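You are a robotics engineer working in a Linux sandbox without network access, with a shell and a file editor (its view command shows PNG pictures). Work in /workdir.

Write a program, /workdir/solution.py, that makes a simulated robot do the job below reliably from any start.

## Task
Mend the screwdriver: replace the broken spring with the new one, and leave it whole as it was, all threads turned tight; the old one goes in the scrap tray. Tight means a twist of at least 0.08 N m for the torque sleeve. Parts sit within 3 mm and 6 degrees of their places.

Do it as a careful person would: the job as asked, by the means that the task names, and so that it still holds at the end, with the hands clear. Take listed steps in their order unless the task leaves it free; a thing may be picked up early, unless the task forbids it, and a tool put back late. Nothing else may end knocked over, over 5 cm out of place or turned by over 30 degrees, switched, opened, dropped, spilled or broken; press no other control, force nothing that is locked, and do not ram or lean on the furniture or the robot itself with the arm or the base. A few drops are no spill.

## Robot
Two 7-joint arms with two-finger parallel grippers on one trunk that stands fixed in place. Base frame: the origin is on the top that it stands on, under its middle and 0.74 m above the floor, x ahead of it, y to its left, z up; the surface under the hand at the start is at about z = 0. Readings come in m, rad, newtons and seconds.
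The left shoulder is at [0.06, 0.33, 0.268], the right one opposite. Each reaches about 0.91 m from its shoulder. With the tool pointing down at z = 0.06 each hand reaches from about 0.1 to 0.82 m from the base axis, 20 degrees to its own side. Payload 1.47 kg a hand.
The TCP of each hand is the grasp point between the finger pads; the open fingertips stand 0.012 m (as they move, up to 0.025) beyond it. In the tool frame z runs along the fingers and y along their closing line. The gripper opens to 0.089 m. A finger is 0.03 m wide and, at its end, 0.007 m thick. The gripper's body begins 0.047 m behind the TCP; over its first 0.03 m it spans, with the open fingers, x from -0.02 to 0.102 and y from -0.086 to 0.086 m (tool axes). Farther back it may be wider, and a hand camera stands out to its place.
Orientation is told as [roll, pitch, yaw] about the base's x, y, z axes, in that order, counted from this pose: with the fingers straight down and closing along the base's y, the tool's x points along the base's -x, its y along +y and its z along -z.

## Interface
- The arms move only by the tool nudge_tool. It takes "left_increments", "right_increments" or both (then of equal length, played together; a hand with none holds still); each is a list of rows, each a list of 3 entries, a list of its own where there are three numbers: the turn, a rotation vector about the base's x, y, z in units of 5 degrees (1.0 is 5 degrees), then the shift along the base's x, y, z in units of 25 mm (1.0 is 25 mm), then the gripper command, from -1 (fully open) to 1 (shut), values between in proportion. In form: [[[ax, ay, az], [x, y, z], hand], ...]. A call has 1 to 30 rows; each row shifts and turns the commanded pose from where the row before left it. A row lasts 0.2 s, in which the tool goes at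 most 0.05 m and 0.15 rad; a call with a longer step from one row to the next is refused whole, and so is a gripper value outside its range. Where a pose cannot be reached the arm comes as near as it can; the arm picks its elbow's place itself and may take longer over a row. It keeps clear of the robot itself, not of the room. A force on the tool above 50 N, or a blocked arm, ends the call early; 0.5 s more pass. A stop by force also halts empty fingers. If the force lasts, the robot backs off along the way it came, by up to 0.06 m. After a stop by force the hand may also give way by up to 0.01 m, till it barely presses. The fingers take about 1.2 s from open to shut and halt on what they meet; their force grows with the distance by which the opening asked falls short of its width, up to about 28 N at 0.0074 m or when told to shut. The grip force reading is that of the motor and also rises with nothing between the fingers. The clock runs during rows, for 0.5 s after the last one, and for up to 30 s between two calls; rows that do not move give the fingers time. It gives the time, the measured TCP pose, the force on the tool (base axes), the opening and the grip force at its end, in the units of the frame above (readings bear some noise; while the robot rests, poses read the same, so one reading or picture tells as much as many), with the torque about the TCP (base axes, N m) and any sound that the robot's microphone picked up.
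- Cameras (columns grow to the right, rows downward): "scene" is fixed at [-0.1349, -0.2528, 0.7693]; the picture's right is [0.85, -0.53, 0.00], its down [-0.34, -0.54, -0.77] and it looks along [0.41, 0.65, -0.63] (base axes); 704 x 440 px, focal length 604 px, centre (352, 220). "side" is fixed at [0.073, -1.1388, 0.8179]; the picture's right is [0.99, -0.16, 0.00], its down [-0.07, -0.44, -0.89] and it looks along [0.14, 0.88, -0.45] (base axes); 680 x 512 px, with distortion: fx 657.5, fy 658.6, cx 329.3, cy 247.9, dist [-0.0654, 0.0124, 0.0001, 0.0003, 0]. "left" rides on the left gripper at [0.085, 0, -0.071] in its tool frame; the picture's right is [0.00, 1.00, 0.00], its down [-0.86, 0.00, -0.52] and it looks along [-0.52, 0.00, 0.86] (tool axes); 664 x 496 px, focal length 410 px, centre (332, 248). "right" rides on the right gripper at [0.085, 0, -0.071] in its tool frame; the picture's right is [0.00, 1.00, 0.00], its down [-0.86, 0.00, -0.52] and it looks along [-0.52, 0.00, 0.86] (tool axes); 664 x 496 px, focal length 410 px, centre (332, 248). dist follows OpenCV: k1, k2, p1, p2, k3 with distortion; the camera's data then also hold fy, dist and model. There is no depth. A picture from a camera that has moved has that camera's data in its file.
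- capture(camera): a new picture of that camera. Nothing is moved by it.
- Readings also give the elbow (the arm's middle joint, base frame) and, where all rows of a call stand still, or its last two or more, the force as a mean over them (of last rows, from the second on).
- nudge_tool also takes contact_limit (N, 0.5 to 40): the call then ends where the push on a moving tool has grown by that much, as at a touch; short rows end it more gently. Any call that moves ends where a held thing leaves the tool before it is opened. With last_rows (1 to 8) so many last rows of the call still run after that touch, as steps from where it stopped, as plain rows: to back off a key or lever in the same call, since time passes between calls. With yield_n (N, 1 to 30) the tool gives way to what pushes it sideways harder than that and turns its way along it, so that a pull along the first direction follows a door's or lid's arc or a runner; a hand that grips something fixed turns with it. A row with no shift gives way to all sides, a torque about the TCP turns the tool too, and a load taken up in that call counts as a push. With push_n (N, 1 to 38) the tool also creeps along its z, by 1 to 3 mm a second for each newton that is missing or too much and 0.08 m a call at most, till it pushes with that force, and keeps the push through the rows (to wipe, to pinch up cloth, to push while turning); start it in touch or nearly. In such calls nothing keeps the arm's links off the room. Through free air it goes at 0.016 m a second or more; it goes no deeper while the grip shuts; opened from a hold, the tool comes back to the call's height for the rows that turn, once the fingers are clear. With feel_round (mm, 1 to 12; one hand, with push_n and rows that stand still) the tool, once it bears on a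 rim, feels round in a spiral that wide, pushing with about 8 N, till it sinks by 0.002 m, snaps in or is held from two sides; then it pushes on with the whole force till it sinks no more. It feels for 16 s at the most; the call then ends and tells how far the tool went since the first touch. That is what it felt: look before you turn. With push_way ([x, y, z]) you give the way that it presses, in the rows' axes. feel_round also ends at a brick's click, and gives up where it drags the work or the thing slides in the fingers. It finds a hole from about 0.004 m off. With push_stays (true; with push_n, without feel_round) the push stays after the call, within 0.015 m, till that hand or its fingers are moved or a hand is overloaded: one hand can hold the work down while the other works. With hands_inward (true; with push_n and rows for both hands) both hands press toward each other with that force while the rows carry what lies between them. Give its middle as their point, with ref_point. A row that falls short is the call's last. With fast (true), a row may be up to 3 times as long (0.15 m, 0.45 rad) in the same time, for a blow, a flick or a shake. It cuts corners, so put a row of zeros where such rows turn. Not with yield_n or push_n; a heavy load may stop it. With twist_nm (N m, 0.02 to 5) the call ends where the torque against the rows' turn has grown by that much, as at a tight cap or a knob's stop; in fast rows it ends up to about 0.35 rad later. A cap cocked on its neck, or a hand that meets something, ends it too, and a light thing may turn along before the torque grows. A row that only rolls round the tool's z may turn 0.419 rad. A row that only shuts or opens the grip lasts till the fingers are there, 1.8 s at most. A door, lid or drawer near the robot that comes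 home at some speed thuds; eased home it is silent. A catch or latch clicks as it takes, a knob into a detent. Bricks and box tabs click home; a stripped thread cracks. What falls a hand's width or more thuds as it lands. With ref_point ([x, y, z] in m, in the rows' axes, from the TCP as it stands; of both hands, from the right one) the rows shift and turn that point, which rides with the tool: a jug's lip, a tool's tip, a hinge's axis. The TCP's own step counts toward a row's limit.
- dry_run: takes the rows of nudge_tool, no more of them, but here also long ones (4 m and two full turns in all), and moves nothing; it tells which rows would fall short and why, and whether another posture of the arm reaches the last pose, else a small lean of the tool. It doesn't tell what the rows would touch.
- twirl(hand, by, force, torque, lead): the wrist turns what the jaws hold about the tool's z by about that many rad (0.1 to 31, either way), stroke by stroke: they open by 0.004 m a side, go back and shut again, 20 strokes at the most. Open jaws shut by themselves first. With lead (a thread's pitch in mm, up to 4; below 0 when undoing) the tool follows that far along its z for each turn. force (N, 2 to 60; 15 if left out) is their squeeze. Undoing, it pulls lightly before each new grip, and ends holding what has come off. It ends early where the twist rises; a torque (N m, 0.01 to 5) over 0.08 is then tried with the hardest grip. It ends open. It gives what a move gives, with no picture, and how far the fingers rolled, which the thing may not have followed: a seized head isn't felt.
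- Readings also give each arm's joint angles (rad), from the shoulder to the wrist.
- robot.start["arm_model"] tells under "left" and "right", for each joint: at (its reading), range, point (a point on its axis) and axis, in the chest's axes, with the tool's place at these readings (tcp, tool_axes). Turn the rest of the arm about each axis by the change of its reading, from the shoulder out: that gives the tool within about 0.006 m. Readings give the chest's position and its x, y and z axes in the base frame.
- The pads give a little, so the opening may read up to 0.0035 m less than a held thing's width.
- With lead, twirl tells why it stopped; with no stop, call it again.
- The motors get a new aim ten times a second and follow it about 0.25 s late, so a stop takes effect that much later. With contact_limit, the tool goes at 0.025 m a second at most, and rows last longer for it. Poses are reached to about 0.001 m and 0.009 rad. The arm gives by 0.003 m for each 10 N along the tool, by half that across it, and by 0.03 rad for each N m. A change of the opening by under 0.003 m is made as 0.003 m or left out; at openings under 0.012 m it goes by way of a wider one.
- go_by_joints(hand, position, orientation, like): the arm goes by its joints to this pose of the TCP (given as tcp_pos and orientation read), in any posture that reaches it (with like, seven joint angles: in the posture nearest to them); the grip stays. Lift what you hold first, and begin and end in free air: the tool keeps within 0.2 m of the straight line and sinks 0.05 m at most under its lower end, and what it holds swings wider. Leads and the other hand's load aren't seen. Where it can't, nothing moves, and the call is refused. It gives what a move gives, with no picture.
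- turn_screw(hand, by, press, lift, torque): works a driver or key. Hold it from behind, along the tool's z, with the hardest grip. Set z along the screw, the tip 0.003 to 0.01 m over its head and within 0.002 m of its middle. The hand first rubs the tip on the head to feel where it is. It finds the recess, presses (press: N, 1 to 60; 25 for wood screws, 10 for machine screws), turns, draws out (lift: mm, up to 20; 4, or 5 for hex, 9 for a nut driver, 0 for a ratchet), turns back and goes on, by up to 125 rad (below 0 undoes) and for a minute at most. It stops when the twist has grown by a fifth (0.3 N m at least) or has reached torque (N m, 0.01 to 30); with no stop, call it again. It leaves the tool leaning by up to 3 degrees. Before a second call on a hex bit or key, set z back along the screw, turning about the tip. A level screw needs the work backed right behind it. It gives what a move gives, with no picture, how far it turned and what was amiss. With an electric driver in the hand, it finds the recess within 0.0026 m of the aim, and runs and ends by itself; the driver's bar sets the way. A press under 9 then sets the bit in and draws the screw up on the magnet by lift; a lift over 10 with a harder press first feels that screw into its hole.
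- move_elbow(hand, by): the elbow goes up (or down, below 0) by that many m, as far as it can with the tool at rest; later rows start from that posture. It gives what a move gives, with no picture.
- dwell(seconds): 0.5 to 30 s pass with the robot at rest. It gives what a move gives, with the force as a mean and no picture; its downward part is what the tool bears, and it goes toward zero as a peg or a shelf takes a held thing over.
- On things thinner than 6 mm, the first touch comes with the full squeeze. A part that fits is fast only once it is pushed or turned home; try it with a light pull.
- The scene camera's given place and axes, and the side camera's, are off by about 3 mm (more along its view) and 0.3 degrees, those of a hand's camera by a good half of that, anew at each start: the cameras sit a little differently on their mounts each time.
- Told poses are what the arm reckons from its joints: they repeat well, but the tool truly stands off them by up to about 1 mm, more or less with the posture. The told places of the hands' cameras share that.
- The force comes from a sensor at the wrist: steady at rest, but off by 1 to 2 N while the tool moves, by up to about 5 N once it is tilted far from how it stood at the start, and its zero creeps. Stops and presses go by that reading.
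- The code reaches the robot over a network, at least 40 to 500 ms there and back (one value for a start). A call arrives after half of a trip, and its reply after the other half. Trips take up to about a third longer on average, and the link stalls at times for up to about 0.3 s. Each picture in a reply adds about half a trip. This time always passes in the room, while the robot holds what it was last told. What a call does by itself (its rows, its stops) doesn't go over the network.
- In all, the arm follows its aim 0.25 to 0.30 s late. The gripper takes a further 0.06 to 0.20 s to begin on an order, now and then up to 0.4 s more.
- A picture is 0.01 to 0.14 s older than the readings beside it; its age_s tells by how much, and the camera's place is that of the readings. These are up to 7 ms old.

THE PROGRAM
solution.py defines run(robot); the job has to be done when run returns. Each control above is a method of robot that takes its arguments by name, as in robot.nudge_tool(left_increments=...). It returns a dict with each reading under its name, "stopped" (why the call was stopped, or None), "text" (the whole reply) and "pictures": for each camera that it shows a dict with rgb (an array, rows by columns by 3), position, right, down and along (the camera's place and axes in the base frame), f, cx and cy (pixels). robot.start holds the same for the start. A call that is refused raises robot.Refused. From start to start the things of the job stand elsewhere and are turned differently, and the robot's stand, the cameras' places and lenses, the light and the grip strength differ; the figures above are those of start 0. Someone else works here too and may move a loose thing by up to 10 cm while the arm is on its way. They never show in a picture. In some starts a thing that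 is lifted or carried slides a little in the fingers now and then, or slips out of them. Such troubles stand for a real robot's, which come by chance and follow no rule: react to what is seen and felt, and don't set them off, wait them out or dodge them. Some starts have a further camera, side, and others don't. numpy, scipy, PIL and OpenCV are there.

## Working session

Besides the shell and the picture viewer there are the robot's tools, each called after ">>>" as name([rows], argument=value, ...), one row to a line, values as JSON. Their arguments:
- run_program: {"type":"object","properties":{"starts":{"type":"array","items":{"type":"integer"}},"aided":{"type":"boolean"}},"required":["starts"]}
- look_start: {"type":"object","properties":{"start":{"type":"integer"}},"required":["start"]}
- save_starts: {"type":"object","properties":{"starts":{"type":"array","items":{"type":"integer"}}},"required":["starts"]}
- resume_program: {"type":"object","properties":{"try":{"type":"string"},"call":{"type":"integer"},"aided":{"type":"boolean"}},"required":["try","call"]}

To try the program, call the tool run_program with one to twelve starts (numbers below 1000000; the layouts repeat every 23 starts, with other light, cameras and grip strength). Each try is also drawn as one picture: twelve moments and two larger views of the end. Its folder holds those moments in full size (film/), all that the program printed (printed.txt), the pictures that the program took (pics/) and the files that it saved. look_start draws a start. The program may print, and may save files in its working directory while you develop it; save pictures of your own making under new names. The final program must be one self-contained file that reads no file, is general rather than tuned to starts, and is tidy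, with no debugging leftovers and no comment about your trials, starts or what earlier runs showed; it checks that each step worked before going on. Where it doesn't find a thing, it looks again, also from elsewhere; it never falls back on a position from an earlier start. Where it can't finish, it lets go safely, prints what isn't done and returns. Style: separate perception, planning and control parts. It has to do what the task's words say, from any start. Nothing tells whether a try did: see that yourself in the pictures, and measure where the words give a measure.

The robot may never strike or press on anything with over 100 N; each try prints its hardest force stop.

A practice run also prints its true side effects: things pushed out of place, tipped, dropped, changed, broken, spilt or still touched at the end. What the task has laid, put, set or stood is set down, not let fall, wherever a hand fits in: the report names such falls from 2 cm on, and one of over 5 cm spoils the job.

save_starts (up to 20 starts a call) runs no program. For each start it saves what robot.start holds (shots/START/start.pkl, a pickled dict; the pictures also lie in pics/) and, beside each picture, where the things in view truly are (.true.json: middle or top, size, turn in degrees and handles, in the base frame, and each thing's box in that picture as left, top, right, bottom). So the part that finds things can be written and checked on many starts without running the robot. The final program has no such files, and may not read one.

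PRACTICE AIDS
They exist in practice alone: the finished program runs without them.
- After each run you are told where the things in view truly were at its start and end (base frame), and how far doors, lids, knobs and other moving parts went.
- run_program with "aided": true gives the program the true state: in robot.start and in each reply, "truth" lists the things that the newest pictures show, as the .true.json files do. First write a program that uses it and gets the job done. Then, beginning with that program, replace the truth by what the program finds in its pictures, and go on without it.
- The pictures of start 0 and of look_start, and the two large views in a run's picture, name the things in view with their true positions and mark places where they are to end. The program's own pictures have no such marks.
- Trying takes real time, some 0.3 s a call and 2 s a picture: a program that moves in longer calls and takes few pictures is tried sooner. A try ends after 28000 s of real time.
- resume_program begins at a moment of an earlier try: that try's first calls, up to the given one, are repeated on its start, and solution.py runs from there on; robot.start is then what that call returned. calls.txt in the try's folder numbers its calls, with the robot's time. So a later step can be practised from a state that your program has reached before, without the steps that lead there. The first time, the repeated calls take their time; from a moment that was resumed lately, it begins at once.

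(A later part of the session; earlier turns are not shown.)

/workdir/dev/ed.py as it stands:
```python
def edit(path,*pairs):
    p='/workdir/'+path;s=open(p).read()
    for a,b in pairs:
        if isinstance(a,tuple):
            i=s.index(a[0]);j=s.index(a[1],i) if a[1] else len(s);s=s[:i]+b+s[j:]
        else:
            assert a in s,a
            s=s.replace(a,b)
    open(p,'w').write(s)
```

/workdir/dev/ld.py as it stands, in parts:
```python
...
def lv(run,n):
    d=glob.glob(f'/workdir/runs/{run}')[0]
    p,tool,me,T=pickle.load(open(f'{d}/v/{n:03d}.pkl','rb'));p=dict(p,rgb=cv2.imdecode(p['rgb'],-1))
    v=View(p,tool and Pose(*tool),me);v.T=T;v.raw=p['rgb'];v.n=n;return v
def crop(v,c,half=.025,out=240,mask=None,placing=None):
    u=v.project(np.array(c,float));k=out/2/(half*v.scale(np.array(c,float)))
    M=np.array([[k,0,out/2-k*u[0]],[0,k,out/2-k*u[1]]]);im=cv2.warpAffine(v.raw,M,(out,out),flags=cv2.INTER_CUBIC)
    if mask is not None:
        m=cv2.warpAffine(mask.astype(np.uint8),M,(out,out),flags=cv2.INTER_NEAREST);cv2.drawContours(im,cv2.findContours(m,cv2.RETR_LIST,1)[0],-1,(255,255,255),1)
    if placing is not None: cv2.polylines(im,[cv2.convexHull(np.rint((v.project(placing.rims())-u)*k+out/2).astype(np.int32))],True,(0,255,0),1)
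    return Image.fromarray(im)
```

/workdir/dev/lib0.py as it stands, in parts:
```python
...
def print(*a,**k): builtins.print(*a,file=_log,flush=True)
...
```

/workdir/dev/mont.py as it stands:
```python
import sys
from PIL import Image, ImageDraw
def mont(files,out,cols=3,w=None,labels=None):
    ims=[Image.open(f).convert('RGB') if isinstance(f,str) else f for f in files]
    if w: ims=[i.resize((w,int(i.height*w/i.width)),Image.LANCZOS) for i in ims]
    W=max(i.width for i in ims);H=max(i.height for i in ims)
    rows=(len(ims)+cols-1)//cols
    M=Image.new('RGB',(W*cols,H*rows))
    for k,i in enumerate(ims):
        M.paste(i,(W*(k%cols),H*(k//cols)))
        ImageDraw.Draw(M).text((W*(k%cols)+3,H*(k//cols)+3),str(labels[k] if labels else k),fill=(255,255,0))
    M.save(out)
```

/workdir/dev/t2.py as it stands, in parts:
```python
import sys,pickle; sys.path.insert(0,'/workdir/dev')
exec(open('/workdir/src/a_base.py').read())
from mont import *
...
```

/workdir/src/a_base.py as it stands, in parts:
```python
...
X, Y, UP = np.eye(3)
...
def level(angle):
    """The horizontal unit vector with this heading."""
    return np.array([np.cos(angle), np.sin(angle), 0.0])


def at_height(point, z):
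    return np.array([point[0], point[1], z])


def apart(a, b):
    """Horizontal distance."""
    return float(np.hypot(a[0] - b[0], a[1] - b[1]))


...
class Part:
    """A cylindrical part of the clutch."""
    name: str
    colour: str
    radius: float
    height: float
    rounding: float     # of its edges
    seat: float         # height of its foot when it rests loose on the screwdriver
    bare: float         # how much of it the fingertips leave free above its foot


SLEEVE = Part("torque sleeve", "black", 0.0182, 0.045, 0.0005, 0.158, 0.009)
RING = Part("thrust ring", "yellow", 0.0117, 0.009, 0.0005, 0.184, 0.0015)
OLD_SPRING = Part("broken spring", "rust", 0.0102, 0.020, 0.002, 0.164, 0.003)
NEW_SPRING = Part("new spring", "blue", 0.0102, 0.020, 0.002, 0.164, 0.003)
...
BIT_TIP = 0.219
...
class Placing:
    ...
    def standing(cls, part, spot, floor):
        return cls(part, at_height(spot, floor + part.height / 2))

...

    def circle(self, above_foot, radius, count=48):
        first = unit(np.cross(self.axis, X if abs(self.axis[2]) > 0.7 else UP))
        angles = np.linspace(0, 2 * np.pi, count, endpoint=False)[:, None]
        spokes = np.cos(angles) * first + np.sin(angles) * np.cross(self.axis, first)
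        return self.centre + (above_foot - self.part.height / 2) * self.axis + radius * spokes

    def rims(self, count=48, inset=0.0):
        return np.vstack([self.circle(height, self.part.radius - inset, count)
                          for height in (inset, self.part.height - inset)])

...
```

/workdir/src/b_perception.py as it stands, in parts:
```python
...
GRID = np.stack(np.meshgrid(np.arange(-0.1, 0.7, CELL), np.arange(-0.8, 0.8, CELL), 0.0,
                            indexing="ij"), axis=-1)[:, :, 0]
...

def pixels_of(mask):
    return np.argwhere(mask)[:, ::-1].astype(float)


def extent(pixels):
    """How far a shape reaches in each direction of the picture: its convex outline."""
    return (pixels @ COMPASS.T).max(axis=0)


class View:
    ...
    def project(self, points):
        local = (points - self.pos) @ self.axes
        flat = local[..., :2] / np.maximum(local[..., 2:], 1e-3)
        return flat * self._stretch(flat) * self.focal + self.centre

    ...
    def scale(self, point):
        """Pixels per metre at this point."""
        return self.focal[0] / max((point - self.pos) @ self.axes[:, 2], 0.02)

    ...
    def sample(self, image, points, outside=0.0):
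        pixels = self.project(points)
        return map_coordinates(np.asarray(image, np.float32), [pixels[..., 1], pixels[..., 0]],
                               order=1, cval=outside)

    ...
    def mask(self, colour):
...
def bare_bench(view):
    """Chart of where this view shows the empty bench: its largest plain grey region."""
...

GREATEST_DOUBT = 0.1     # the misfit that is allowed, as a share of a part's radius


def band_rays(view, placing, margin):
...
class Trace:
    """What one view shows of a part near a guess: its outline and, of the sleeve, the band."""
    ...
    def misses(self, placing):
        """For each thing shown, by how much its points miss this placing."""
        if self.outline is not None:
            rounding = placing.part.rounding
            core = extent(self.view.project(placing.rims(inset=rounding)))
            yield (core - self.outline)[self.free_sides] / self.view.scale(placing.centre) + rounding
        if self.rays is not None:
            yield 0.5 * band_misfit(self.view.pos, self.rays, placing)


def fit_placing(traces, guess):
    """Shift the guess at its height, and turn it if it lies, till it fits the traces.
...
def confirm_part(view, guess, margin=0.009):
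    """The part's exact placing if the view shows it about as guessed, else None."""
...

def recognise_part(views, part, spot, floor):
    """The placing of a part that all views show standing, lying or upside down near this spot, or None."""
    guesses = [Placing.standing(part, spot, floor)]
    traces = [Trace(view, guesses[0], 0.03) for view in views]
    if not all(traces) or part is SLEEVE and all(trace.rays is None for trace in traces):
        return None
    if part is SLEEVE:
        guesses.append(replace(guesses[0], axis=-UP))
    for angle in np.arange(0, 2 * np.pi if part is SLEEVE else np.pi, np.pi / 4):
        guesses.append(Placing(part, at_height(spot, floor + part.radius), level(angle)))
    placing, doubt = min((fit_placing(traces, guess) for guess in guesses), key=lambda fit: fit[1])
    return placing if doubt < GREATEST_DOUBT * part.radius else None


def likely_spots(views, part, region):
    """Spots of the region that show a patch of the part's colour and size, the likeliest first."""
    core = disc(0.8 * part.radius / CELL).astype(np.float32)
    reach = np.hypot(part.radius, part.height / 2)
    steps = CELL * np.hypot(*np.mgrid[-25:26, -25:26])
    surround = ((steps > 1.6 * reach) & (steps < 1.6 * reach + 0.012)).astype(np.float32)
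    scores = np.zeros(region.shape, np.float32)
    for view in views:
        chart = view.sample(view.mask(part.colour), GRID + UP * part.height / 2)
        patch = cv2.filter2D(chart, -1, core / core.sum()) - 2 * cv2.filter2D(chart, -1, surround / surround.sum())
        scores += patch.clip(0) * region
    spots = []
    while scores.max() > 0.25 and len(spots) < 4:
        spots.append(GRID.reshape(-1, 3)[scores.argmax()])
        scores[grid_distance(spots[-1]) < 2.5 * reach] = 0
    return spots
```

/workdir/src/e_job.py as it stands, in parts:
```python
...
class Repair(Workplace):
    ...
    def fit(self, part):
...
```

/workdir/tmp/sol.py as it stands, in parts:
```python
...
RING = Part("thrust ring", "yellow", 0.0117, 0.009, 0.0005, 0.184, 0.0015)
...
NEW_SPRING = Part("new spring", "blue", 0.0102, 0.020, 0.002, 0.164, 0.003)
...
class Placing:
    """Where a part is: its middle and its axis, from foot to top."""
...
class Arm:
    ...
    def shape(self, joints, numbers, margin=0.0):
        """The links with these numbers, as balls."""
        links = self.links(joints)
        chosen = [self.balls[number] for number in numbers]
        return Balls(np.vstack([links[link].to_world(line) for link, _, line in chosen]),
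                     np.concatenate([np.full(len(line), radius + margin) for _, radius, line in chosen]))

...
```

```bash
cd /workdir; dev/lg 013_start12 0 999 200 | grep -E 'part ->|>>|MISH|DRY|STOP.*force above|likely' | awk '/fit the new spring/{f=1} f' | head -60
```

```text
[174 327.5] >> persist [fit the new spring]
[174 327.5] >> fit [new spring]
[174 327.5] >> fetch [new spring]
[174 327.5] >> pick_up [left]
[178 336.7] confirm_part -> new spring (141.6,106.5,10.0) doubt [.13] err (.6,.5,.0)
[184 349.4] !! MISHAP in travel the new spring slipped out of the fingers
[184 349.4] >> tidy_hands []
[184 349.4] >> fit [new spring]
[187 350.9] confirm_part -> new spring None doubt []
[187 350.9] >> overview []
[196 361.9] >> spot_part [new spring]
[198 361.9] likely_spots -> [(203.0,142.0),(206.0,688.0),(155.0,697.0),(-73.0,103.0)]
[198 361.9] >> inspect [new spring]
[201 367.8] recognise_part -> new spring None doubt [1.91,2.15]
[201 367.8] >> inspect [new spring]
[205 378.8] recognise_part -> new spring None doubt []
[205 378.8] >> inspect [new spring]
[208 381.7] recognise_part -> new spring None doubt []
[208 381.7] >> inspect [new spring]
[213 400.3] recognise_part -> new spring None doubt []
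[213 400.3] >> overview []
[223 421.6] >> spot_part [new spring]
[225 421.6] likely_spots -> [(203.0,145.0),(206.0,688.0),(155.0,697.0),(677.0,-20.0)]
[225 421.6] >> inspect [new spring]
[228 427.6] recognise_part -> new spring None doubt [2.59,3.35]
[228 427.6] >> inspect [new spring]
[232 437.2] recognise_part -> new spring None doubt []
[232 437.2] >> inspect [new spring]
[235 439.4] recognise_part -> new spring None doubt []
[235 439.4] >> inspect [new spring]
[238 450.4] !! MISHAP in travel the left arm was held up on its way
[238 450.4] >> tidy_hands []
[238 450.4] >> fit [new spring]
[241 457.9] confirm_part -> new spring None doubt []
[241 457.9] >> overview []
[250 468.7] >> spot_part [new spring]
[252 468.7] likely_spots -> [(203.0,142.0),(206.0,688.0),(152.0,697.0),(-73.0,106.0)]
[252 468.7] >> inspect [new spring]
[255 474.5] recognise_part -> new spring None doubt [1.92,1.98]
[255 474.5] >> inspect [new spring]
[259 485.2] recognise_part -> new spring None doubt []
[259 485.2] >> inspect [new spring]
[262 488.1] recognise_part -> new spring None doubt []
[262 488.1] >> inspect [new spring]
[267 506.5] recognise_part -> new spring None doubt []
[267 506.5] >> overview []
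[277 527.7] >> spot_part [new spring]
[279 527.7] likely_spots -> [(203.0,145.0),(206.0,688.0),(152.0,697.0),(-73.0,103.0)]
[279 527.7] >> inspect [new spring]
[282 533.9] recognise_part -> new spring None doubt [1.71,1.88]
[282 533.9] >> inspect [new spring]
[286 544.7] recognise_part -> new spring None doubt []
[286 544.7] >> inspect [new spring]
[289 547.5] recognise_part -> new spring None doubt []
[289 547.5] >> inspect [new spring]
[294 566.1] recognise_part -> new spring None doubt []
[294 566.1] !! MISHAP in fit the new spring is nowhere to be seen
[294 566.1] >> tidy_hands []
[294 566.1] >> fit [new spring]
[298 577.3] confirm_part -> new spring None doubt []
```

```bash
cd /workdir && dev/lg 013_start12 179 185 220;  dev/lg 013_start12 233 239 220; cd dev; python3 - <<'E'
from ld import *
ims=[]
for n in (201,228,255,282):
    v=lv('013_start12',n); c=v.T['new spring']['centre']; print(c)
    ims.append(crop(v,c,.06,300,v.mask('blue')))
ims+= [Image.fromarray(lv('013_start12',n).raw).resize((400,300)) for n in (205,208,213,235)]
mont(ims,'/workdir/tmp/a.png',4)
E
```

```text
[179 339.6] l 9 (142.6,106.1,47.5) s-1.22 t-.00 F [-.1,.1,.5] Mz .02 g .0403 q [.6,-.5,.8,3.0,.6,.6,-.4] 
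[180 341.0] l 4 (141.1,107.0,27.8) s-1.23 t0.00 F [-.4,.0,.3] Mz .01 g .0403 q [.7,-.4,.8,3.0,.6,.4,-.4] 
[181 342.6] l 2 (141.0,107.0,27.9) s-1.23 t0.00 F [-.09,.07,.49] Mz .02 g .0202 q [.7,-.4,.8,3.0,.6,.4,-.4] 
[181 342.6] grip -> new spring (.6,-.0,17.9) ax[.0,-.0,-1.0]
[182 343.8] l 3 (141.4,106.1,88.2) s-1.22 t0.00 F [-.5,.2,-.1] Mz .02 g .0202 q [.7,-.7,.6,3.0,.6,.8,-.4] 
[184 349.4] l 26 (209.9,345.6,271.5) s0.10 t-.00 F [.0,-.2,.6] Mz .03 g .0 q [-.0,-1.2,-.0,2.7,-.0,1.7,.1] STOP row 24 (left hand): the held thing left the tool; the commanded pose is now the measured one [(heard,thud,th
[184 349.4] !! MISHAP in travel the new spring slipped out of the fingers
[184 349.4] >> tidy_hands []
[184 349.4] >> fit [new spring]
[234 439.4] l 5 (189.4,732.6,160.6) s0.80 t0.00 F [.1,.2,.1] Mz .01 g .0695 q [.2,-.4,-1.4,2.3,-.5,1.0,-.1] 
[234 439.4] travel -> polar [.42,1.26,.16,-.46,.0]
[235 439.4] capture left [(new sp,[.205,.142,.01],180),(thrust,[.185,.024,.005],0),(torque,[.233,.133,.023],0),(broken,[.179,.522,.014],0)]
[235 439.4] recognise_part -> new spring None doubt []
[235 439.4] >> inspect [new spring]
[237 446.9] l 30 (270.9,210.2,168.8) s-.52 t-.01 F [.0,.6,.6] Mz .02 g .0695 q [.7,-.8,-.1,2.9,-.1,1.1,.1] 
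[238 450.4] l 20 (572.3,38.4,168.4) s-.52 t0.26 F [.1,.3,-.3] Mz .0 g .0695 q [.7,.3,-.2,1.9,.1,.7,-.0] STOP row 15 (left hand): the force on the tool passed its limit at 50 N (the readings are from after the [(stops so 
[238 450.4] !! MISHAP in travel the left arm was held up on its way
[238 450.4] >> tidy_hands []
[238 450.4] >> fit [new spring]
[0.205, 0.142, 0.01]
[0.205, 0.142, 0.01]
[0.205, 0.142, 0.01]
[0.205, 0.142, 0.01]
```

View /workdir/tmp/a.png

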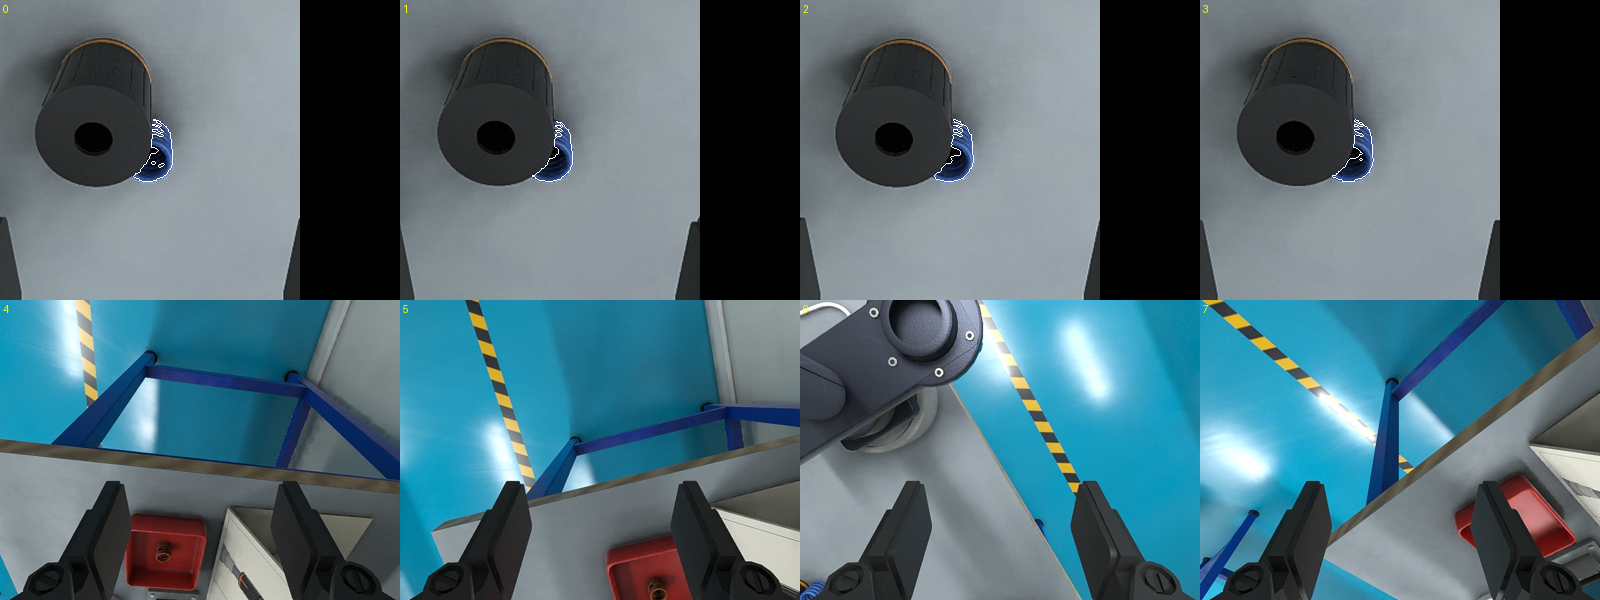

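```bash
cd /workdir && for r in 013_start21 013_start1/ 013_start15 013_start12 012_start0 012_start3 012_start4; do echo == $r; grep -B5 -h 'held thing left' runs/${r%/}/log.txt | grep -E '^\[.{10}\] [lr] ' | sed -E 's/ F .* g / g /; s/ q \[[^]]*\]//; s/the commanded pose is now the measured one//' | cut -c1-200; done
```

```text
== 013_start21
[174  323.7] l 8 (175.9,13.1,46.5) s-1.22 t-0.00 g 0.0437  
[175  325.3] l 5 (174.9,12.3,26.8) s-1.22 t0.00 g 0.0437  
[176  327.1] l 2 (174.8,12.4,26.6) s-1.22 t0.00 g 0.0229  
[177  328.2] l 3 (175.4,12.3,86.9) s-1.22 t-0.00 g 0.0229  
[179  330.7] l 30 (175.6,13.2,248.7) s-1.22 t0.00 g 0.0 STOP  row 8 (left hand): the held thing left the tool;  [('heard', 'thud')]
== 013_start1/
[ 44   82.4] l 15 (170.9,92.5,88.1) s-1.13 t-0.38 g 0.0208  
[ 46   84.4] l 10 (165.4,105.7,60.7) s-1.13 t-0.39 g 0.0 STOP  row 7 (left hand): the held thing left the tool;  
[224  415.8] l 8 (236.5,173.6,53.7) s-0.72 t0.00 g 0.056  
[225  417.4] l 5 (237.1,173.4,33.0) s-0.73 t0.00 g 0.056  
[226  419.0] l 2 (237.0,173.4,33.1) s-0.73 t0.00 g 0.0348  
[227  420.3] l 3 (235.7,174.1,93.7) s-0.73 t0.00 g 0.0348  
[229  423.9] l 16 (228.9,256.9,271.7) s-0.40 t0.00 g 0.0 STOP  row 13 (left hand): the held thing left the tool;  [('heard', 'thud')]
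== 013_start15
[192  391.5] l 9 (168.1,19.4,46.1) s-1.24 t-0.00 g 0.0432  
[193  393.1] l 4 (166.4,20.6,26.3) s-1.24 t0.00 g 0.0432  
[194  394.8] l 2 (166.9,20.1,26.2) s-1.24 t0.00 g 0.0236  
[195  396.2] l 3 (166.7,21.3,87.0) s-1.24 t-0.00 g 0.0236  
[197  399.9] l 27 (187.6,44.7,272.1) s-1.15 t0.00 g 0.0 STOP  row 13 (left hand): the held thing left the tool;  [('heard', 'thud')]
== 013_start12
[179  339.6] l 9 (142.6,106.1,47.5) s-1.22 t-0.00 g 0.0403  
[180  341.0] l 4 (141.1,107.0,27.8) s-1.23 t0.00 g 0.0403  
[181  342.6] l 2 (141.0,107.0,27.9) s-1.23 t0.00 g 0.0202  
[182  343.8] l 3 (141.4,106.1,88.2) s-1.22 t0.00 g 0.0202  
[184  349.4] l 26 (209.9,345.6,271.5) s0.10 t-0.00 g 0.0 STOP  row 24 (left hand): the held thing left the tool;  [('heard', 'thud, thud')]
== 012_start0
== 012_start3
== 012_start4
[ 78  150.2] l 17 (198.8,310.5,272.4) s-0.15 t-0.00 g 0.0359  
[ 80  154.1] l 20 (155.9,112.8,268.1) s-1.15 t-0.00 g 0.0 STOP  row 13 (left hand): the held thing left the tool;  [('heard', 'thud')]
```

```bash
cd /workdir && dev/lg 013_start21 0 999 160 | grep -E 'part ->|>>|MISH|DRY|likely|leaflet' | awk '/fit the thrust/{f=1} f' | head -30; echo; dev/lg 013_start6 0 999 160 | grep -E 'part ->|>> [^i]|MISH|DRY|likely|leaflet' | head -40
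```

```text
[169 313.1] >> persist [fit the thrust ring]
[169 313.1] >> fit [thrust ring]
[169 313.1] >> fetch [thrust ring]
[169 313.1] >> pick_up [left]
[173 321.4] confirm_part -> thrust ring (175.5,12.8,4.5) doubt [.22] err (-.5,.8,-.5)
[179 330.7] !! MISHAP in travel the thrust ring slipped out of the fingers
[179 330.7] >> tidy_hands []
[179 330.7] >> fit [thrust ring]
[182 336.7] confirm_part -> thrust ring None doubt []
[182 336.7] >> overview []
[191 347.2] find_leaflet -> ((293.0,322.0,.0),2)
[191 347.2] >> spot_part [thrust ring]
[193 347.2] likely_spots -> [(260.0,130.0),(422.0,103.0),(152.0,688.0),(77.0,685.0)]
[193 347.2] >> inspect [thrust ring]
[196 352.8] recognise_part -> thrust ring (259.4,129.3,4.5) doubt [.24,1.03] err (-.6,.3,-.5)
[199 356.6] recognise_part -> thrust ring (258.9,129.6,4.5) doubt [.25,1.17] err (-1.1,.6,-.5)
[199 356.6] >> fetch [thrust ring]
[199 356.6] >> pick_up [left]
[202 361.6] confirm_part -> thrust ring (259.3,129.5,4.5) doubt [.16] err (-.7,.5,-.5)
[209 374.1] confirm_part -> thrust ring (199.9,362.1,249.1) ax[.0,-.0,1.0] doubt [.26] err (.9,.1,.1)
[209 374.1] >> slip_over_spindle []
[218 385.2] confirm_part -> thrust ring (199.5,361.0,188.5) doubt [.38] err (-.5,.0,-.5)
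[218 385.2] >> persist [fit the torque sleeve]
[218 385.2] >> fit [torque sleeve]
[218 385.2] >> fetch [torque sleeve]
[218 385.2] >> rearrange []
[218 385.2] !! MISHAP in rearrange neither hand can get at the torque sleeve
[218 385.2] >> tidy_hands []
[218 385.2] >> fit [torque sleeve]
[218 385.2] >> fetch [torque sleeve]

[ 0 .0] >> persist [find the screwdriver]
[ 13 24.1] find_leaflet -> ((356.0,205.0,.0),4)
[ 13 24.1] >> centre_on_sleeve []
[ 16 30.2] confirm_part -> torque sleeve (200.0,311.1,174.5) doubt [.42] err (-.0,1.1,.5)
[ 25 43.0] >> spot_part [new spring]
[ 27 43.0] likely_spots -> [(161.0,250.0),(29.0,646.0),(-70.0,265.0),(326.0,652.0)]
[ 30 49.4] recognise_part -> new spring None doubt [1.45,1.17]
[ 34 59.8] recognise_part -> new spring None doubt []
[ 39 88.8] recognise_part -> new spring None doubt []
[ 44 107.0] recognise_part -> new spring None doubt []
[ 44 107.0] >> persist [lay the new spring ready]
[ 47 114.2] confirm_part -> new spring None doubt []
[ 47 114.2] >> overview []
[ 56 126.6] find_leaflet -> ((356.0,205.0,.0),4)
[ 56 126.6] >> spot_part [new spring]
[ 58 126.6] likely_spots -> [(158.0,247.0),(32.0,646.0),(-70.0,265.0),(326.0,652.0)]
[ 61 134.0] recognise_part -> new spring None doubt [1.2,1.11]
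[ 65 144.6] recognise_part -> new spring None doubt []
[ 70 173.3] recognise_part -> new spring None doubt []
[ 75 191.5] recognise_part -> new spring None doubt []
[ 75 191.5] >> overview []
[ 84 205.8] find_leaflet -> ((356.0,199.0,.0),4)
[ 84 205.8] >> spot_part [new spring]
[ 86 205.8] likely_spots -> [(161.0,247.0),(326.0,652.0),(-70.0,265.0),(479.0,676.0)]
[ 89 213.8] recognise_part -> new spring None doubt [1.28,1.17]
[ 93 223.8] recognise_part -> new spring None doubt []
[ 98 251.1] recognise_part -> new spring None doubt []
[103 270.3] recognise_part -> new spring None doubt []
[103 270.3] >> tidy_hands []
[107 279.9] confirm_part -> new spring None doubt []
[107 279.9] >> overview []
[116 292.4] find_leaflet -> ((356.0,205.0,.0),4)
[116 292.4] >> spot_part [new spring]
[118 292.4] likely_spots -> [(161.0,247.0),(32.0,646.0),(-70.0,265.0),(326.0,652.0)]
[121 299.8] recognise_part -> new spring None doubt [1.39,1.27]
[125 310.4] recognise_part -> new spring None doubt []
[130 339.9] recognise_part -> new spring None doubt []
[135 358.1] recognise_part -> new spring None doubt []
[135 358.1] >> overview []
[144 372.3] find_leaflet -> ((353.0,220.0,.0),4)
```

```bash
cd /workdir && dev/lg 013_start6 215 999 200 | grep -vE 'capture' | head -50; cd dev; python3 - <<'E'
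from ld import *
ims=[]
for n in (30,61):
    v=lv('013_start6',n); c=v.T['new spring']['centre']; print(c)
    ims.append(crop(v,c,.03,300,v.mask('blue'),Placing(NEW_SPRING,np.array(c))))
ims+= [Image.fromarray(lv('013_start6',n).raw).resize((400,300)) for n in (30,)]
for run in ('013_start9','013_start15'):
    calls=pickle.load(open(f'/workdir/runs/{run}/percep.pkl','rb'))
    for k in [k for k in calls if k[2]=='thrust ring' and k[0]=='confirm' and k[3][0][2]>.22][:3]:
        v=lv(run,k[1][0]); c=v.T['thrust ring']['centre']; print(run,k[1],k[3][0],k[4] and k[4][0],c,v.T['thrust ring'].get('tilt'))
        ims.append(crop(v,c,.03,300,v.mask('yellow'),Placing(RING,k[3][0])))
mont(ims,'/workdir/tmp/a.png',3)
E
```

```text
[215 555.8] l 16 (-114.9,243.0,160.9) s-2.68 t0.00 F [-.1,.4,-.1] Mz .01 g .07 q [1.7,-1.5,.8,2.9,.8,1.7,-.8] 
[215 555.8] travel -> polar [.19,-2.68,.16,.0,.0]
[216 555.8] recognise_part -> new spring None doubt []
[216 555.8] >> inspect [new spring]
[218 564.9] l 30 (157.5,167.6,370.1) s-1.03 t-.00 F [-.1,.8,.1] Mz .01 g .07 q [.7,-1.0,.1,2.3,.1,1.8,-.2] 
[219 571.7] l 30 (267.0,581.4,247.9) s0.88 t0.21 F [-.1,.1,.2] Mz -.02 g .07 q [-.1,-.9,-.6,2.6,-.6,1.1,.5] 
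[220 573.6] l 6 (322.1,648.6,169.4) s0.88 t0.35 F [-.5,-.1,.5] Mz -.02 g .07 q [-.0,-.5,-.9,2.6,-.7,.6,.5] 
[220 573.6] travel -> polar [.41,.88,.17,.0,.35]
[221 573.6] recognise_part -> new spring None doubt []
[221 573.6] >> inspect [new spring]
[223 578.1] l 13 (492.5,677.9,101.3) s0.17 t0.00 F [.2,.7,.0] Mz .0 g .07 q [1.6,-.7,-2.2,1.8,-.6,1.0,-.1] 
[223 578.1] travel -> polar [.56,.68,.1,-.51,.0]
[224 578.1] recognise_part -> new spring None doubt []
[224 578.1] >> tidy_hands []
[226 585.8] l 30 (235.1,317.7,272.6) s-.11 t0.00 F [.3,.7,-.2] Mz .0 g .04 q [2.2,1.4,-2.7,2.7,.5,1.8,-.8] 
[227 587.7] l 5 (201.3,310.4,272.5) s-.13 t0.00 F [.0,.5,-.2] Mz .0 g .04 q [2.3,1.5,-2.7,2.7,.4,1.9,-.8] 
[227 587.7] travel -> polar [.14,-.14,.27,-.0,.0]
[228 587.7] confirm_part -> new spring None doubt []
[228 587.7] >> overview []
[230 593.8] l 20 (278.9,468.8,380.2) s0.56 t0.35 F [-.4,.3,.2] Mz -.04 g .0887 q [1.9,1.1,-2.8,2.4,.5,1.5,-.5] 
[230 593.8] travel -> polar [.26,.56,.38,.0,.35]
[233 600.2] l 22 (306.1,244.5,380.2) s-.34 t0.36 F [-.4,.7,-.1] Mz -.04 g .0887 q [2.4,1.3,-2.7,2.4,.7,1.7,-.8] 
[233 600.2] travel -> polar [.26,-.34,.38,.0,.35]
[236 603.9] l 10 (169.5,94.5,380.3) s-1.13 t0.34 F [-.2,.8,-.3] Mz -.02 g .0887 q [2.8,1.4,-2.7,2.4,.8,2.0,-1.0] 
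[236 603.9] travel -> polar [.26,-1.14,.38,.0,.35]
[237 603.9] find_leaflet -> ((356.0,205.0,.0),4)
[237 603.9] find_tray -> ((181.9,470.1,.0),90)
[237 603.9] >> spot_part [new spring]
[239 603.9] likely_spots -> [(161.0,247.0),(38.0,646.0),(-70.0,265.0),(326.0,652.0)]
[239 603.9] >> inspect [new spring]
[241 611.2] l 21 (173.8,212.7,94.4) s-1.21 t-.26 F [.2,.3,.4] Mz .02 g .07 q [2.9,1.6,-1.9,2.9,1.0,1.8,-1.3] 
[241 611.2] travel -> polar [.16,-.8,.09,-.41,-.26]
[242 611.2] recognise_part -> new spring (159.6,249.6,10.2) ax[-.38,.93,.0] doubt [1.22,.91] err (1.6,.6,.2)
[244 623.9] l 19 (102.7,178.6,230.1) s-2.25 t0.00 F [-.1,.3,-.1] Mz -.01 g .07 q [3.0,1.8,-2.6,2.7,.7,2.1,-2.2] 
[244 623.9] travel -> polar [.16,-1.3,.23,-.95,.0]
[245 623.9] recognise_part -> new spring (160.1,250.0,10.0) doubt [.86,1.27] err (2.1,1.0,.0)
[245 623.9] >> rearrange []
[245 623.9] >> pick_up [left]
[245 623.9] !! MISHAP in travel the left hand finds no clear way
[245 623.9] >> pick_up [right]
[245 623.9] !! MISHAP in travel the left hand finds no clear way
[245 623.9] !! MISHAP in rearrange neither hand can get at the new spring
[245 623.9] >> persist [stand clear]
[245 623.9] >> tidy_hands []
[245 623.9] !! MISHAP in travel the left hand finds no clear way
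[245 623.9] >> tidy_hands []
[245 623.9] >> tidy_hands []
[245 623.9] !! MISHAP in travel the left hand finds no clear way
[245 623.9] >> tidy_hands []
[245 623.9] >> tidy_hands []
[0.158, 0.249, 0.01]
[0.158, 0.249, 0.01]
013_start9 [226] [0.201 0.311 0.249] [0.203 0.312 0.249] [0.202, 0.311, 0.249] 1
013_start9 [248] [0.2   0.312 0.25 ] [0.202 0.313 0.25 ] [0.201, 0.311, 0.249] 0
013_start9 [270] [0.201 0.311 0.25 ] [0.203 0.311 0.25 ] [0.202, 0.31, 0.25] 1
013_start15 [227] [0.199 0.311 0.249] [0.203 0.312 0.249] [0.2, 0.311, 0.246] 0
013_start15 [269] [0.2  0.31 0.25] [0.202 0.311 0.25 ] [0.201, 0.31, 0.25] 0
013_start15 [291] [0.2   0.311 0.251] [0.202 0.311 0.251] [0.201, 0.31, 0.251] 0
```

View /workdir/tmp/a.png

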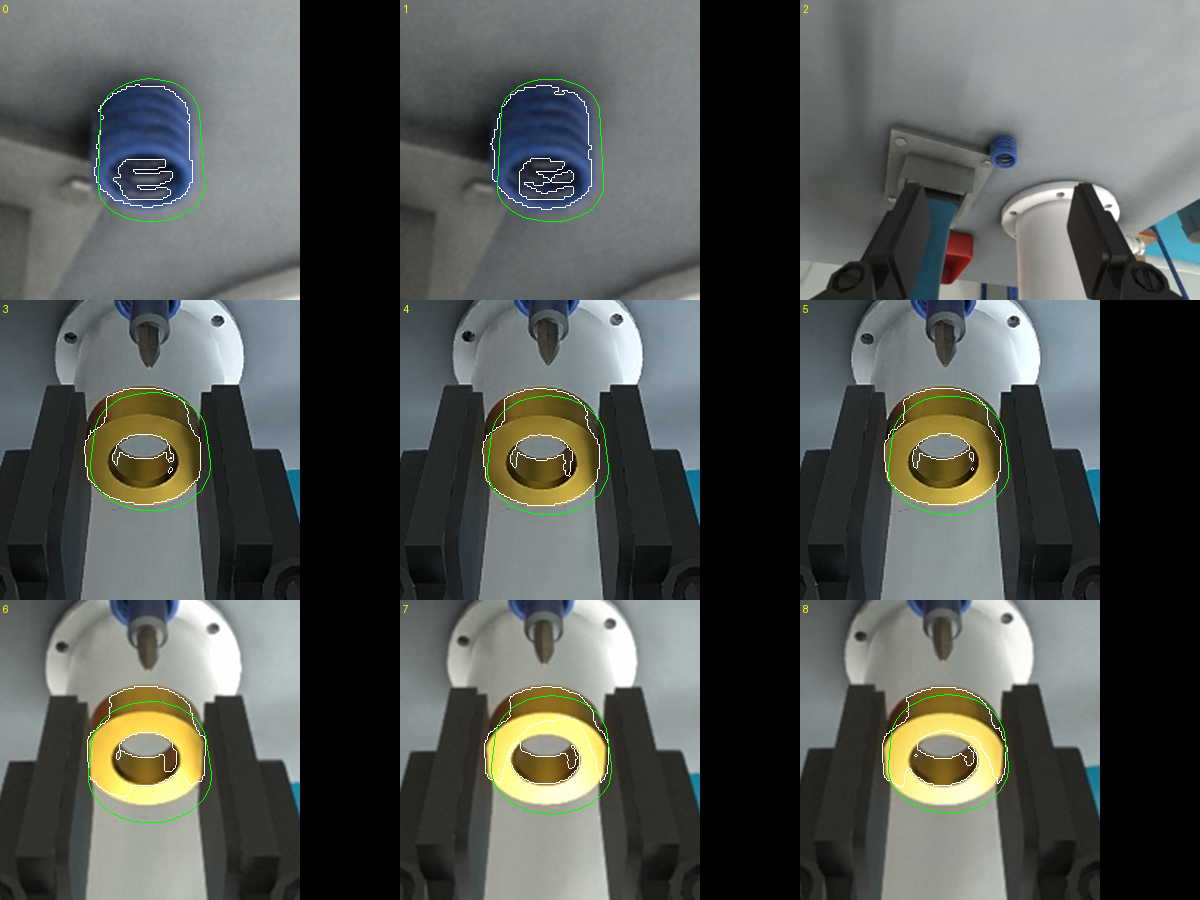

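```bash
cd /workdir/dev; cat > t13.py <<'E'
from ld import *
def high_views(run):
    out=[]
    for f in sorted(glob.glob(f'/workdir/runs/{run}/v/*.pkl')):
        v=lv(run,int(os.path.basename(f)[:3]))
        if v.tool is not None and v.tool.pos[2]>.37 and abs(v.tool.tilt-.35)<.03: out.append(v)
    return out
def topview(views):
    im=np.zeros(GRID.shape[:2]+(3,));w=np.zeros(GRID.shape[:2])
    for v in views:
        s=np.stack([v.sample(v.rgb[...,k],GRID,np.nan) for k in range(3)],-1);ok=~np.isnan(s[...,0])&(s.max(-1)>.2)
        im[ok]+=s[ok];w+=ok
    return (255*im/np.maximum(w,1)[...,None]).astype(np.uint8)
def show(im): return Image.fromarray(np.ascontiguousarray(im[::-1,::-1][:,:400]))
if __name__=='__main__':
  ims=[]
  for run in ('013_start12','013_start6','013_start21','013_start1','013_start9','013_start15'):
    vs=high_views(run)[:3]
    im=topview(vs);bare=np.any([bare_bench(v) for v in vs],0)
    cv2.drawContours(im,cv2.findContours(bare.astype(np.uint8),cv2.RETR_LIST,1)[0],-1,(0,255,0),1)
    ims.append(show(im).resize((560,374)))
  mont(ims,'/workdir/tmp/a.png',3)
E
python3 t13.py
```

```text
(no output)
```

View /workdir/tmp/a.png

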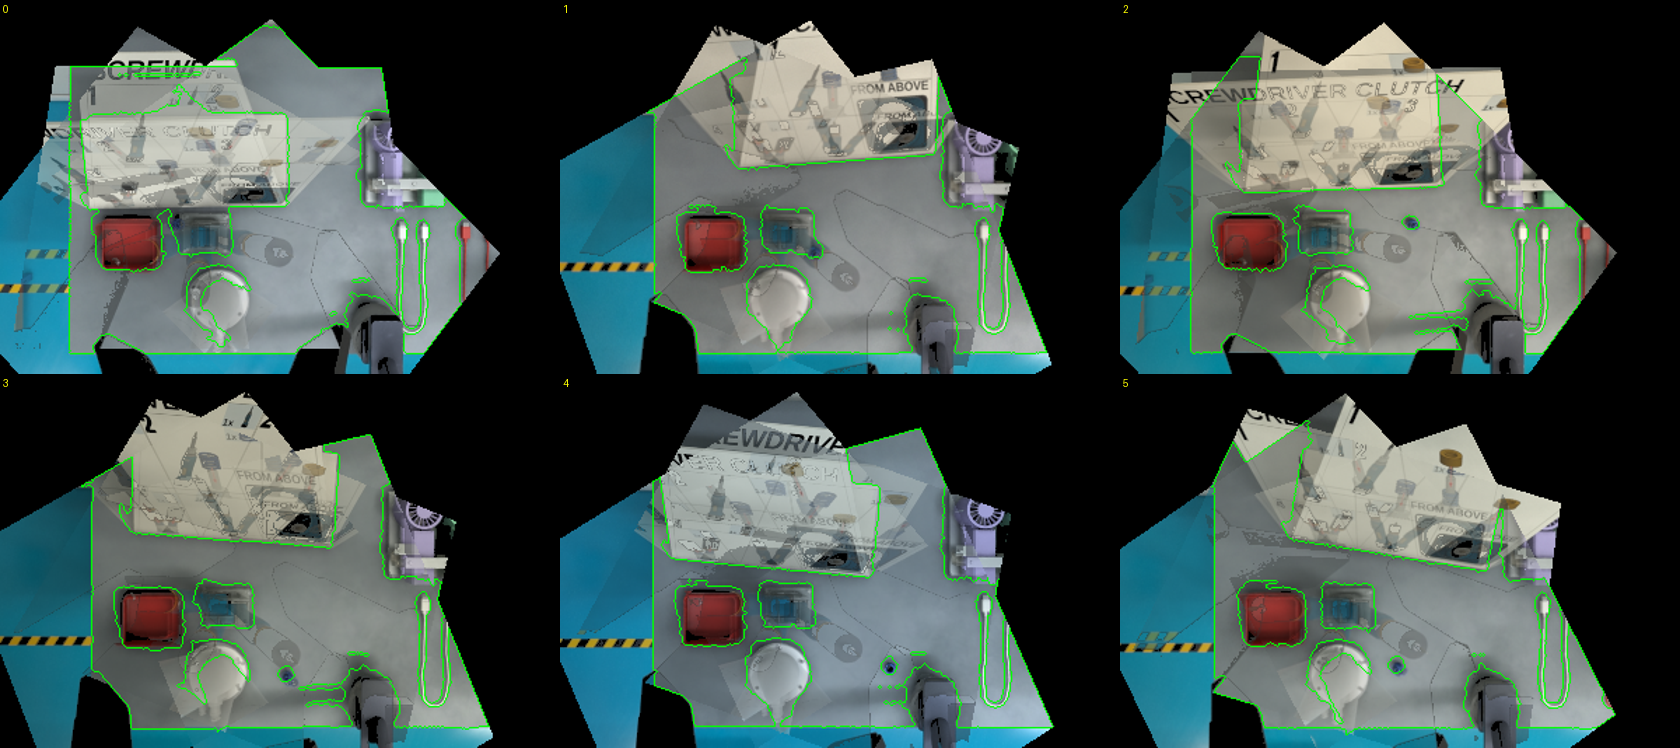

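```bash
cd /workdir && for r in 013_start10 013_start8; do dev/lg $r 0 999 100 | awk '/>> tighten/{f=1} f' | tail -22 | head -16| sed -E 's/ q \[.*//' ; echo; done; for r in runs/013_*; do echo -n "$r "; grep -E '^\[.{10}\] l ' $r/log.txt | sed -E 's/.* q \[([^]]*)\].*/\1/' | awk -F, '{a=$3<0?-$3:$3; if(a>m)m=a} END{print m}'; done; dev/lg 013_start9 27 60 200 | grep -E 'capture|part ->|MISH|STOP' | cut -c1-150 | head
```

```text
[249 464.1] l 7 (200.7,360.2,191.4) s1.21 t0.01 F [-.4,-.1,-.6] Mz -.02 g .0449
[250 466.3] l 6 (200.8,360.0,191.1) s-.79 t0.00 F [.1,-.8,-.9] Mz -.03 g .036
[251 468.7] l 7 (200.6,360.4,191.6) s1.22 t0.01 F [.2,-.3,-.2] Mz -.01 g .0449
[252 472.9] l 15 (200.8,360.1,191.2) s-.78 t0.01 F [.1,-.6,-.7] Mz -.03 g .0357
[253 475.1] l 6 (201.1,360.2,191.4) s1.21 t0.00 F [-.2,-.1,-.9] Mz -.02 g .0456
[254 480.1] l 15 (200.5,360.0,191.0) s-.79 t0.00 F [-.7,-.3,-.9] Mz -.02 g .0347
[255 483.3] l 7 (201.6,359.7,191.6) s1.21 t0.01 F [-.1,-.2,-.8] Mz -.03 g .0449
[256 486.4] l 15 (200.6,359.8,191.6) s0.25 t0.01 F [-.9,-1.3,-.6] Mz -.09 g .0354
[257 488.2] l 4 (200.8,359.9,191.3) s1.21 t0.00 F [.0,.1,-.7] Mz -.01 g .0456
[258 489.6] l 2 (200.8,359.9,191.4) s1.21 t0.00 F [-.48,.23,-.65] Mz .01 g .0357
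[259 490.4] l 1 (200.4,360.1,191.4) s1.14 t0.00 F [-1.2,.1,-.5] Mz .09 g .0357
[260 491.2] l 1 (200.3,360.1,191.3) s1.06 t0.00 F [-.7,-.3,-.9] Mz .14 g .0357
[261 492.0] l 1 (200.3,360.2,191.3) s0.98 t0.00 F [.2,-.8,-.8] Mz .21 g .0357
[261 492.0] cinch -> True
[262 493.4] l 2 (200.3,360.2,191.3) s0.97 t0.00 F [.11,-.47,-.74] Mz -.02 g .0561
[263 493.4] capture left [(new sp,[.2,.36,.174],0),(torque,[.2,.36,.174],0)]

[291 568.1] l 6 (200.7,309.6,191.4) s-1.14 t-.01 F [-.5,.9,.4] Mz -.01 g .0355
[292 571.1] l 6 (200.8,309.5,190.7) s0.85 t-.01 F [.1,.3,.4] Mz -.01 g .0454
[293 575.3] l 15 (200.6,309.6,190.9) s-1.14 t-.01 F [-.5,.3,.5] Mz .01 g .0349
[294 577.6] l 6 (200.9,309.7,191.2) s0.86 t-.01 F [-.1,.6,.3] Mz -.01 g .0451
[295 582.3] l 15 (200.4,309.6,190.8) s-1.15 t-.01 F [-.8,.5,.2] Mz -.02 g .0355
[296 584.8] l 7 (200.5,309.5,190.9) s0.87 t-.00 F [.1,.3,.3] Mz .0 g .0454
[297 587.8] l 15 (200.4,309.8,191.0) s-.10 t-.01 F [-.8,.0,.4] Mz -.11 g .0358
[298 589.8] l 4 (200.2,309.9,191.1) s0.86 t-.01 F [-.4,.3,.5] Mz .0 g .0448
[299 591.5] l 2 (200.1,310.0,190.9) s0.86 t-.01 F [-.52,.99,.46] Mz .0 g .0358
[300 592.3] l 1 (199.9,310.3,190.9) s0.78 t-.01 F [-.9,1.5,.6] Mz .11 g .0358
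[301 593.1] l 1 (200.2,310.4,190.9) s0.71 t-.01 F [-1.0,.8,.3] Mz .14 g .0358
[302 593.9] l 1 (200.1,310.1,191.0) s0.63 t-.01 F [1.4,1.7,.5] Mz .36 g .0358
[302 593.9] cinch -> True
[303 595.4] l 2 (200.1,310.1,191.0) s0.62 t-.01 F [.14,.65,.44] Mz -.01 g .056
[304 595.4] capture left [(new sp,[.2,.309,.174],0),(torque,[.2,.31,.174],0),(broken,[.177,.47,.014]
[304 595.4] confirm_part -> torque sleeve (200.9,309.8,174.5) doubt [.45] err (.9,-.2,.5)

runs/013_start1  1.1
runs/013_start10  1.6
runs/013_start12  1.7
runs/013_start15  1.0
runs/013_start21  1.2
runs/013_start6 2.8
runs/013_start8 1.7
runs/013_start9  1.1
[ 27 39.4] capture side [(new sp,[.07,.092,.01],0),(torque,[.2,.31,.174],0)]
[ 31 49.0] capture left [(new sp,[.07,.092,.01],0),(torque,[.2,.31,.174],0)]
[ 31 49.0] recognise_part -> new spring (69.8,93.4,10.0) doubt [.21,1.66] err (-.2,1.4,.0)
[ 35 61.9] capture left [(new sp,[.07,.092,.01],0),(torque,[.2,.31,.174],0)]
[ 35 61.9] recognise_part -> new spring (70.9,93.7,10.0) doubt [.2,1.06] err (.9,1.7,.0)
[ 38 68.5] capture left [(new sp,[.07,.092,.01],0),(torque,[.2,.31,.174],0)]
[ 38 68.5] confirm_part -> new spring (71.9,94.0,10.0) doubt [.21] err (1.9,2.0,.0)
[ 42 75.9] !! MISHAP in grip the new spring is not in the fingers
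[ 46 84.8] capture left [(new sp,[.104,.146,.01],0),(torque,[.2,.31,.174],0)]
[ 46 84.8] confirm_part -> new spring None doubt []
```

```bash
cd /workdir/dev && cp -r ../src ../tmp/src_013 && python3 - <<'E'
from ed import edit
edit('src/a_base.py',
('''    bare: float         # how much of it the fingertips leave free above its foot
''','''    bare: float         # how much of it the fingertips leave free above its foot

    @property
    def diameter(self):
        return 2 * self.radius
'''),
('''    def circle(self, above_foot''','''    def width_along(self, direction):
        return self.part.height if abs(self.axis @ direction) > 0.7 else self.part.diameter

    def circle(self, above_foot'''))

edit('src/b_perception.py',
('''def pixels_of(mask):''','''def convex_cover(mask):
    cover = np.zeros(mask.shape, np.uint8)
    if mask.any():
        cv2.fillConvexPoly(cover, cv2.convexHull(cv2.findNonZero(mask.astype(np.uint8))), 1)
    return cover > 0


def pixels_of(mask):'''),
('''            rounding = placing.part.rounding
            core = extent(self.view.project(placing.rims(inset=rounding)))
            yield (core - self.outline)[self.free_sides] / self.view.scale(placing.centre) + rounding
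''','''            rounding = placing.part.rounding
            core = extent(self.view.project(placing.rims(inset=rounding)))
            misses = (core - self.outline)[self.free_sides] / self.view.scale(placing.centre) + rounding
            yield misses - (misses.mean().clip(-FRINGE, FRINGE) if self.free_sides.all() else 0.0)
'''),
('''as a share of a part's radius
''','''as a share of a part's radius
FRINGE = 0.0012          # blur and light make a patch of colour this much wider or narrower
'''),
(('def recognise_part','def likely_spots'),'''def find_on_spindle(view, part, spindle):
    """The placing of a part that rests on its seat, or has caught further up the spindle, else None."""
    for foot in np.arange(part.seat, BIT_TIP - 0.005, 0.006):
        guess = Placing.standing(part, spindle, foot)
        seen = confirm_part(view, guess)
        if seen and apart(seen.centre, spindle) < 0.004:
            return guess
    return None


def recognise_part(views, part, spot, floor):
    """How all these views show the part near the spot: standing, lying or upside down.

    Returns the placing, or None, and the doubt about it, which is under 1 for a clear sight.
    """
    guesses = [Placing.standing(part, spot, floor)]
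    traces = [Trace(view, guesses[0], 0.03) for view in views]
    if not all(traces) or part is SLEEVE and all(trace.rays is None for trace in traces):
        return None, np.inf
    if part is SLEEVE:
        guesses.append(replace(guesses[0], axis=-UP))
    for angle in np.arange(0, 2 * np.pi if part is SLEEVE else np.pi, np.pi / 4):
        guesses.append(Placing(part, at_height(spot, floor + part.radius), level(angle)))
    placing, doubt = min((fit_placing(traces, guess) for guess in guesses), key=lambda fit: fit[1])
    return placing, doubt / (GREATEST_DOUBT * part.radius)


'''))
E
cat t9.py
```

```text
"""t9.py RUNGLOB [max]: replay perception calls; show those that disagree with the truth"""
from ld import *
ims=[];lab=[];stats={}
seen=set()
for d in sorted(x for g in sys.argv[1].split(',') for x in glob.glob('/workdir/runs/'+g)):
    if not os.path.exists(d+'/percep.pkl'):continue
    run=os.path.basename(d)
    for kind,ns,name,rest,res in pickle.load(open(d+'/percep.pkl','rb')):
        V=[lv(run,n) for n in ns];p=PARTS[name];t=V[0].T.get(name)
        there=t and (np.linalg.norm(np.array(t['centre'])-rest[0])<.005 if kind=='confirm' else apart(t['centre'],rest[0])<.015 and t['centre'][2]<.05)
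        D=[];f=sol.fit_placing
        def spy(*a):
            r=f(*a);D.append(r[1]);return r
        sol.fit_placing=spy
        r=confirm_part(V[0],Placing(p,*rest)) if kind=='confirm' else recognise_part(V,p,*rest)
        sol.fit_placing=f
        where='hand' if t and np.linalg.norm(t['centre']-V[0].tool.pos)<.04 else 'spin' if t and t['centre'][2]>.1 else 'bench'
        if there and r: stats.setdefault((name,where),[]).append([min(D),*((r.centre-t['centre'])[:2])])
        bad=bool(there)!=bool(r) or r and r.lying!=(60<t['tilt']<120) or r and p is SLEEVE and (r.axis[2]<-.7)!=(t['tilt']>150)
        if bad:
            c=t['centre'] if there else at_height(rest[0],.01) if kind!='confirm' else rest[0]
            key=(run,name,tuple(np.round(c,2)),tuple(V[0].pos.round(1)))
            if key in seen: continue
            seen.add(key)
            print(run,kind,ns,name,where,'there' if there else 'absent',t and t['tilt'],r and r.axis.round(1),np.round(np.array(D[:1]+sorted(D[1:])[:1])*1e3,2))
            ims.append(crop(V[0],c,.045 if p is SLEEVE else .025,260,V[0].mask(p.colour)^(V[0].mask('orange')&(p is SLEEVE)),r));lab.append(f'{run} {ns}')
for k,v in sorted(stats.items()):
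    v=np.array(v)*1e3;print(k,len(v),'doubt med/max',np.median(v[:,0]).round(2),v[:,0].max().round(2),'err mean',v[:,1:].mean(0).round(1),'max',np.abs(v[:,1:]).max(0).round(1))
n=int(sys.argv[2]) if len(sys.argv)>2 else 12
if ims: mont(ims[:n],'../tmp/a.png',6,labels=lab)
```

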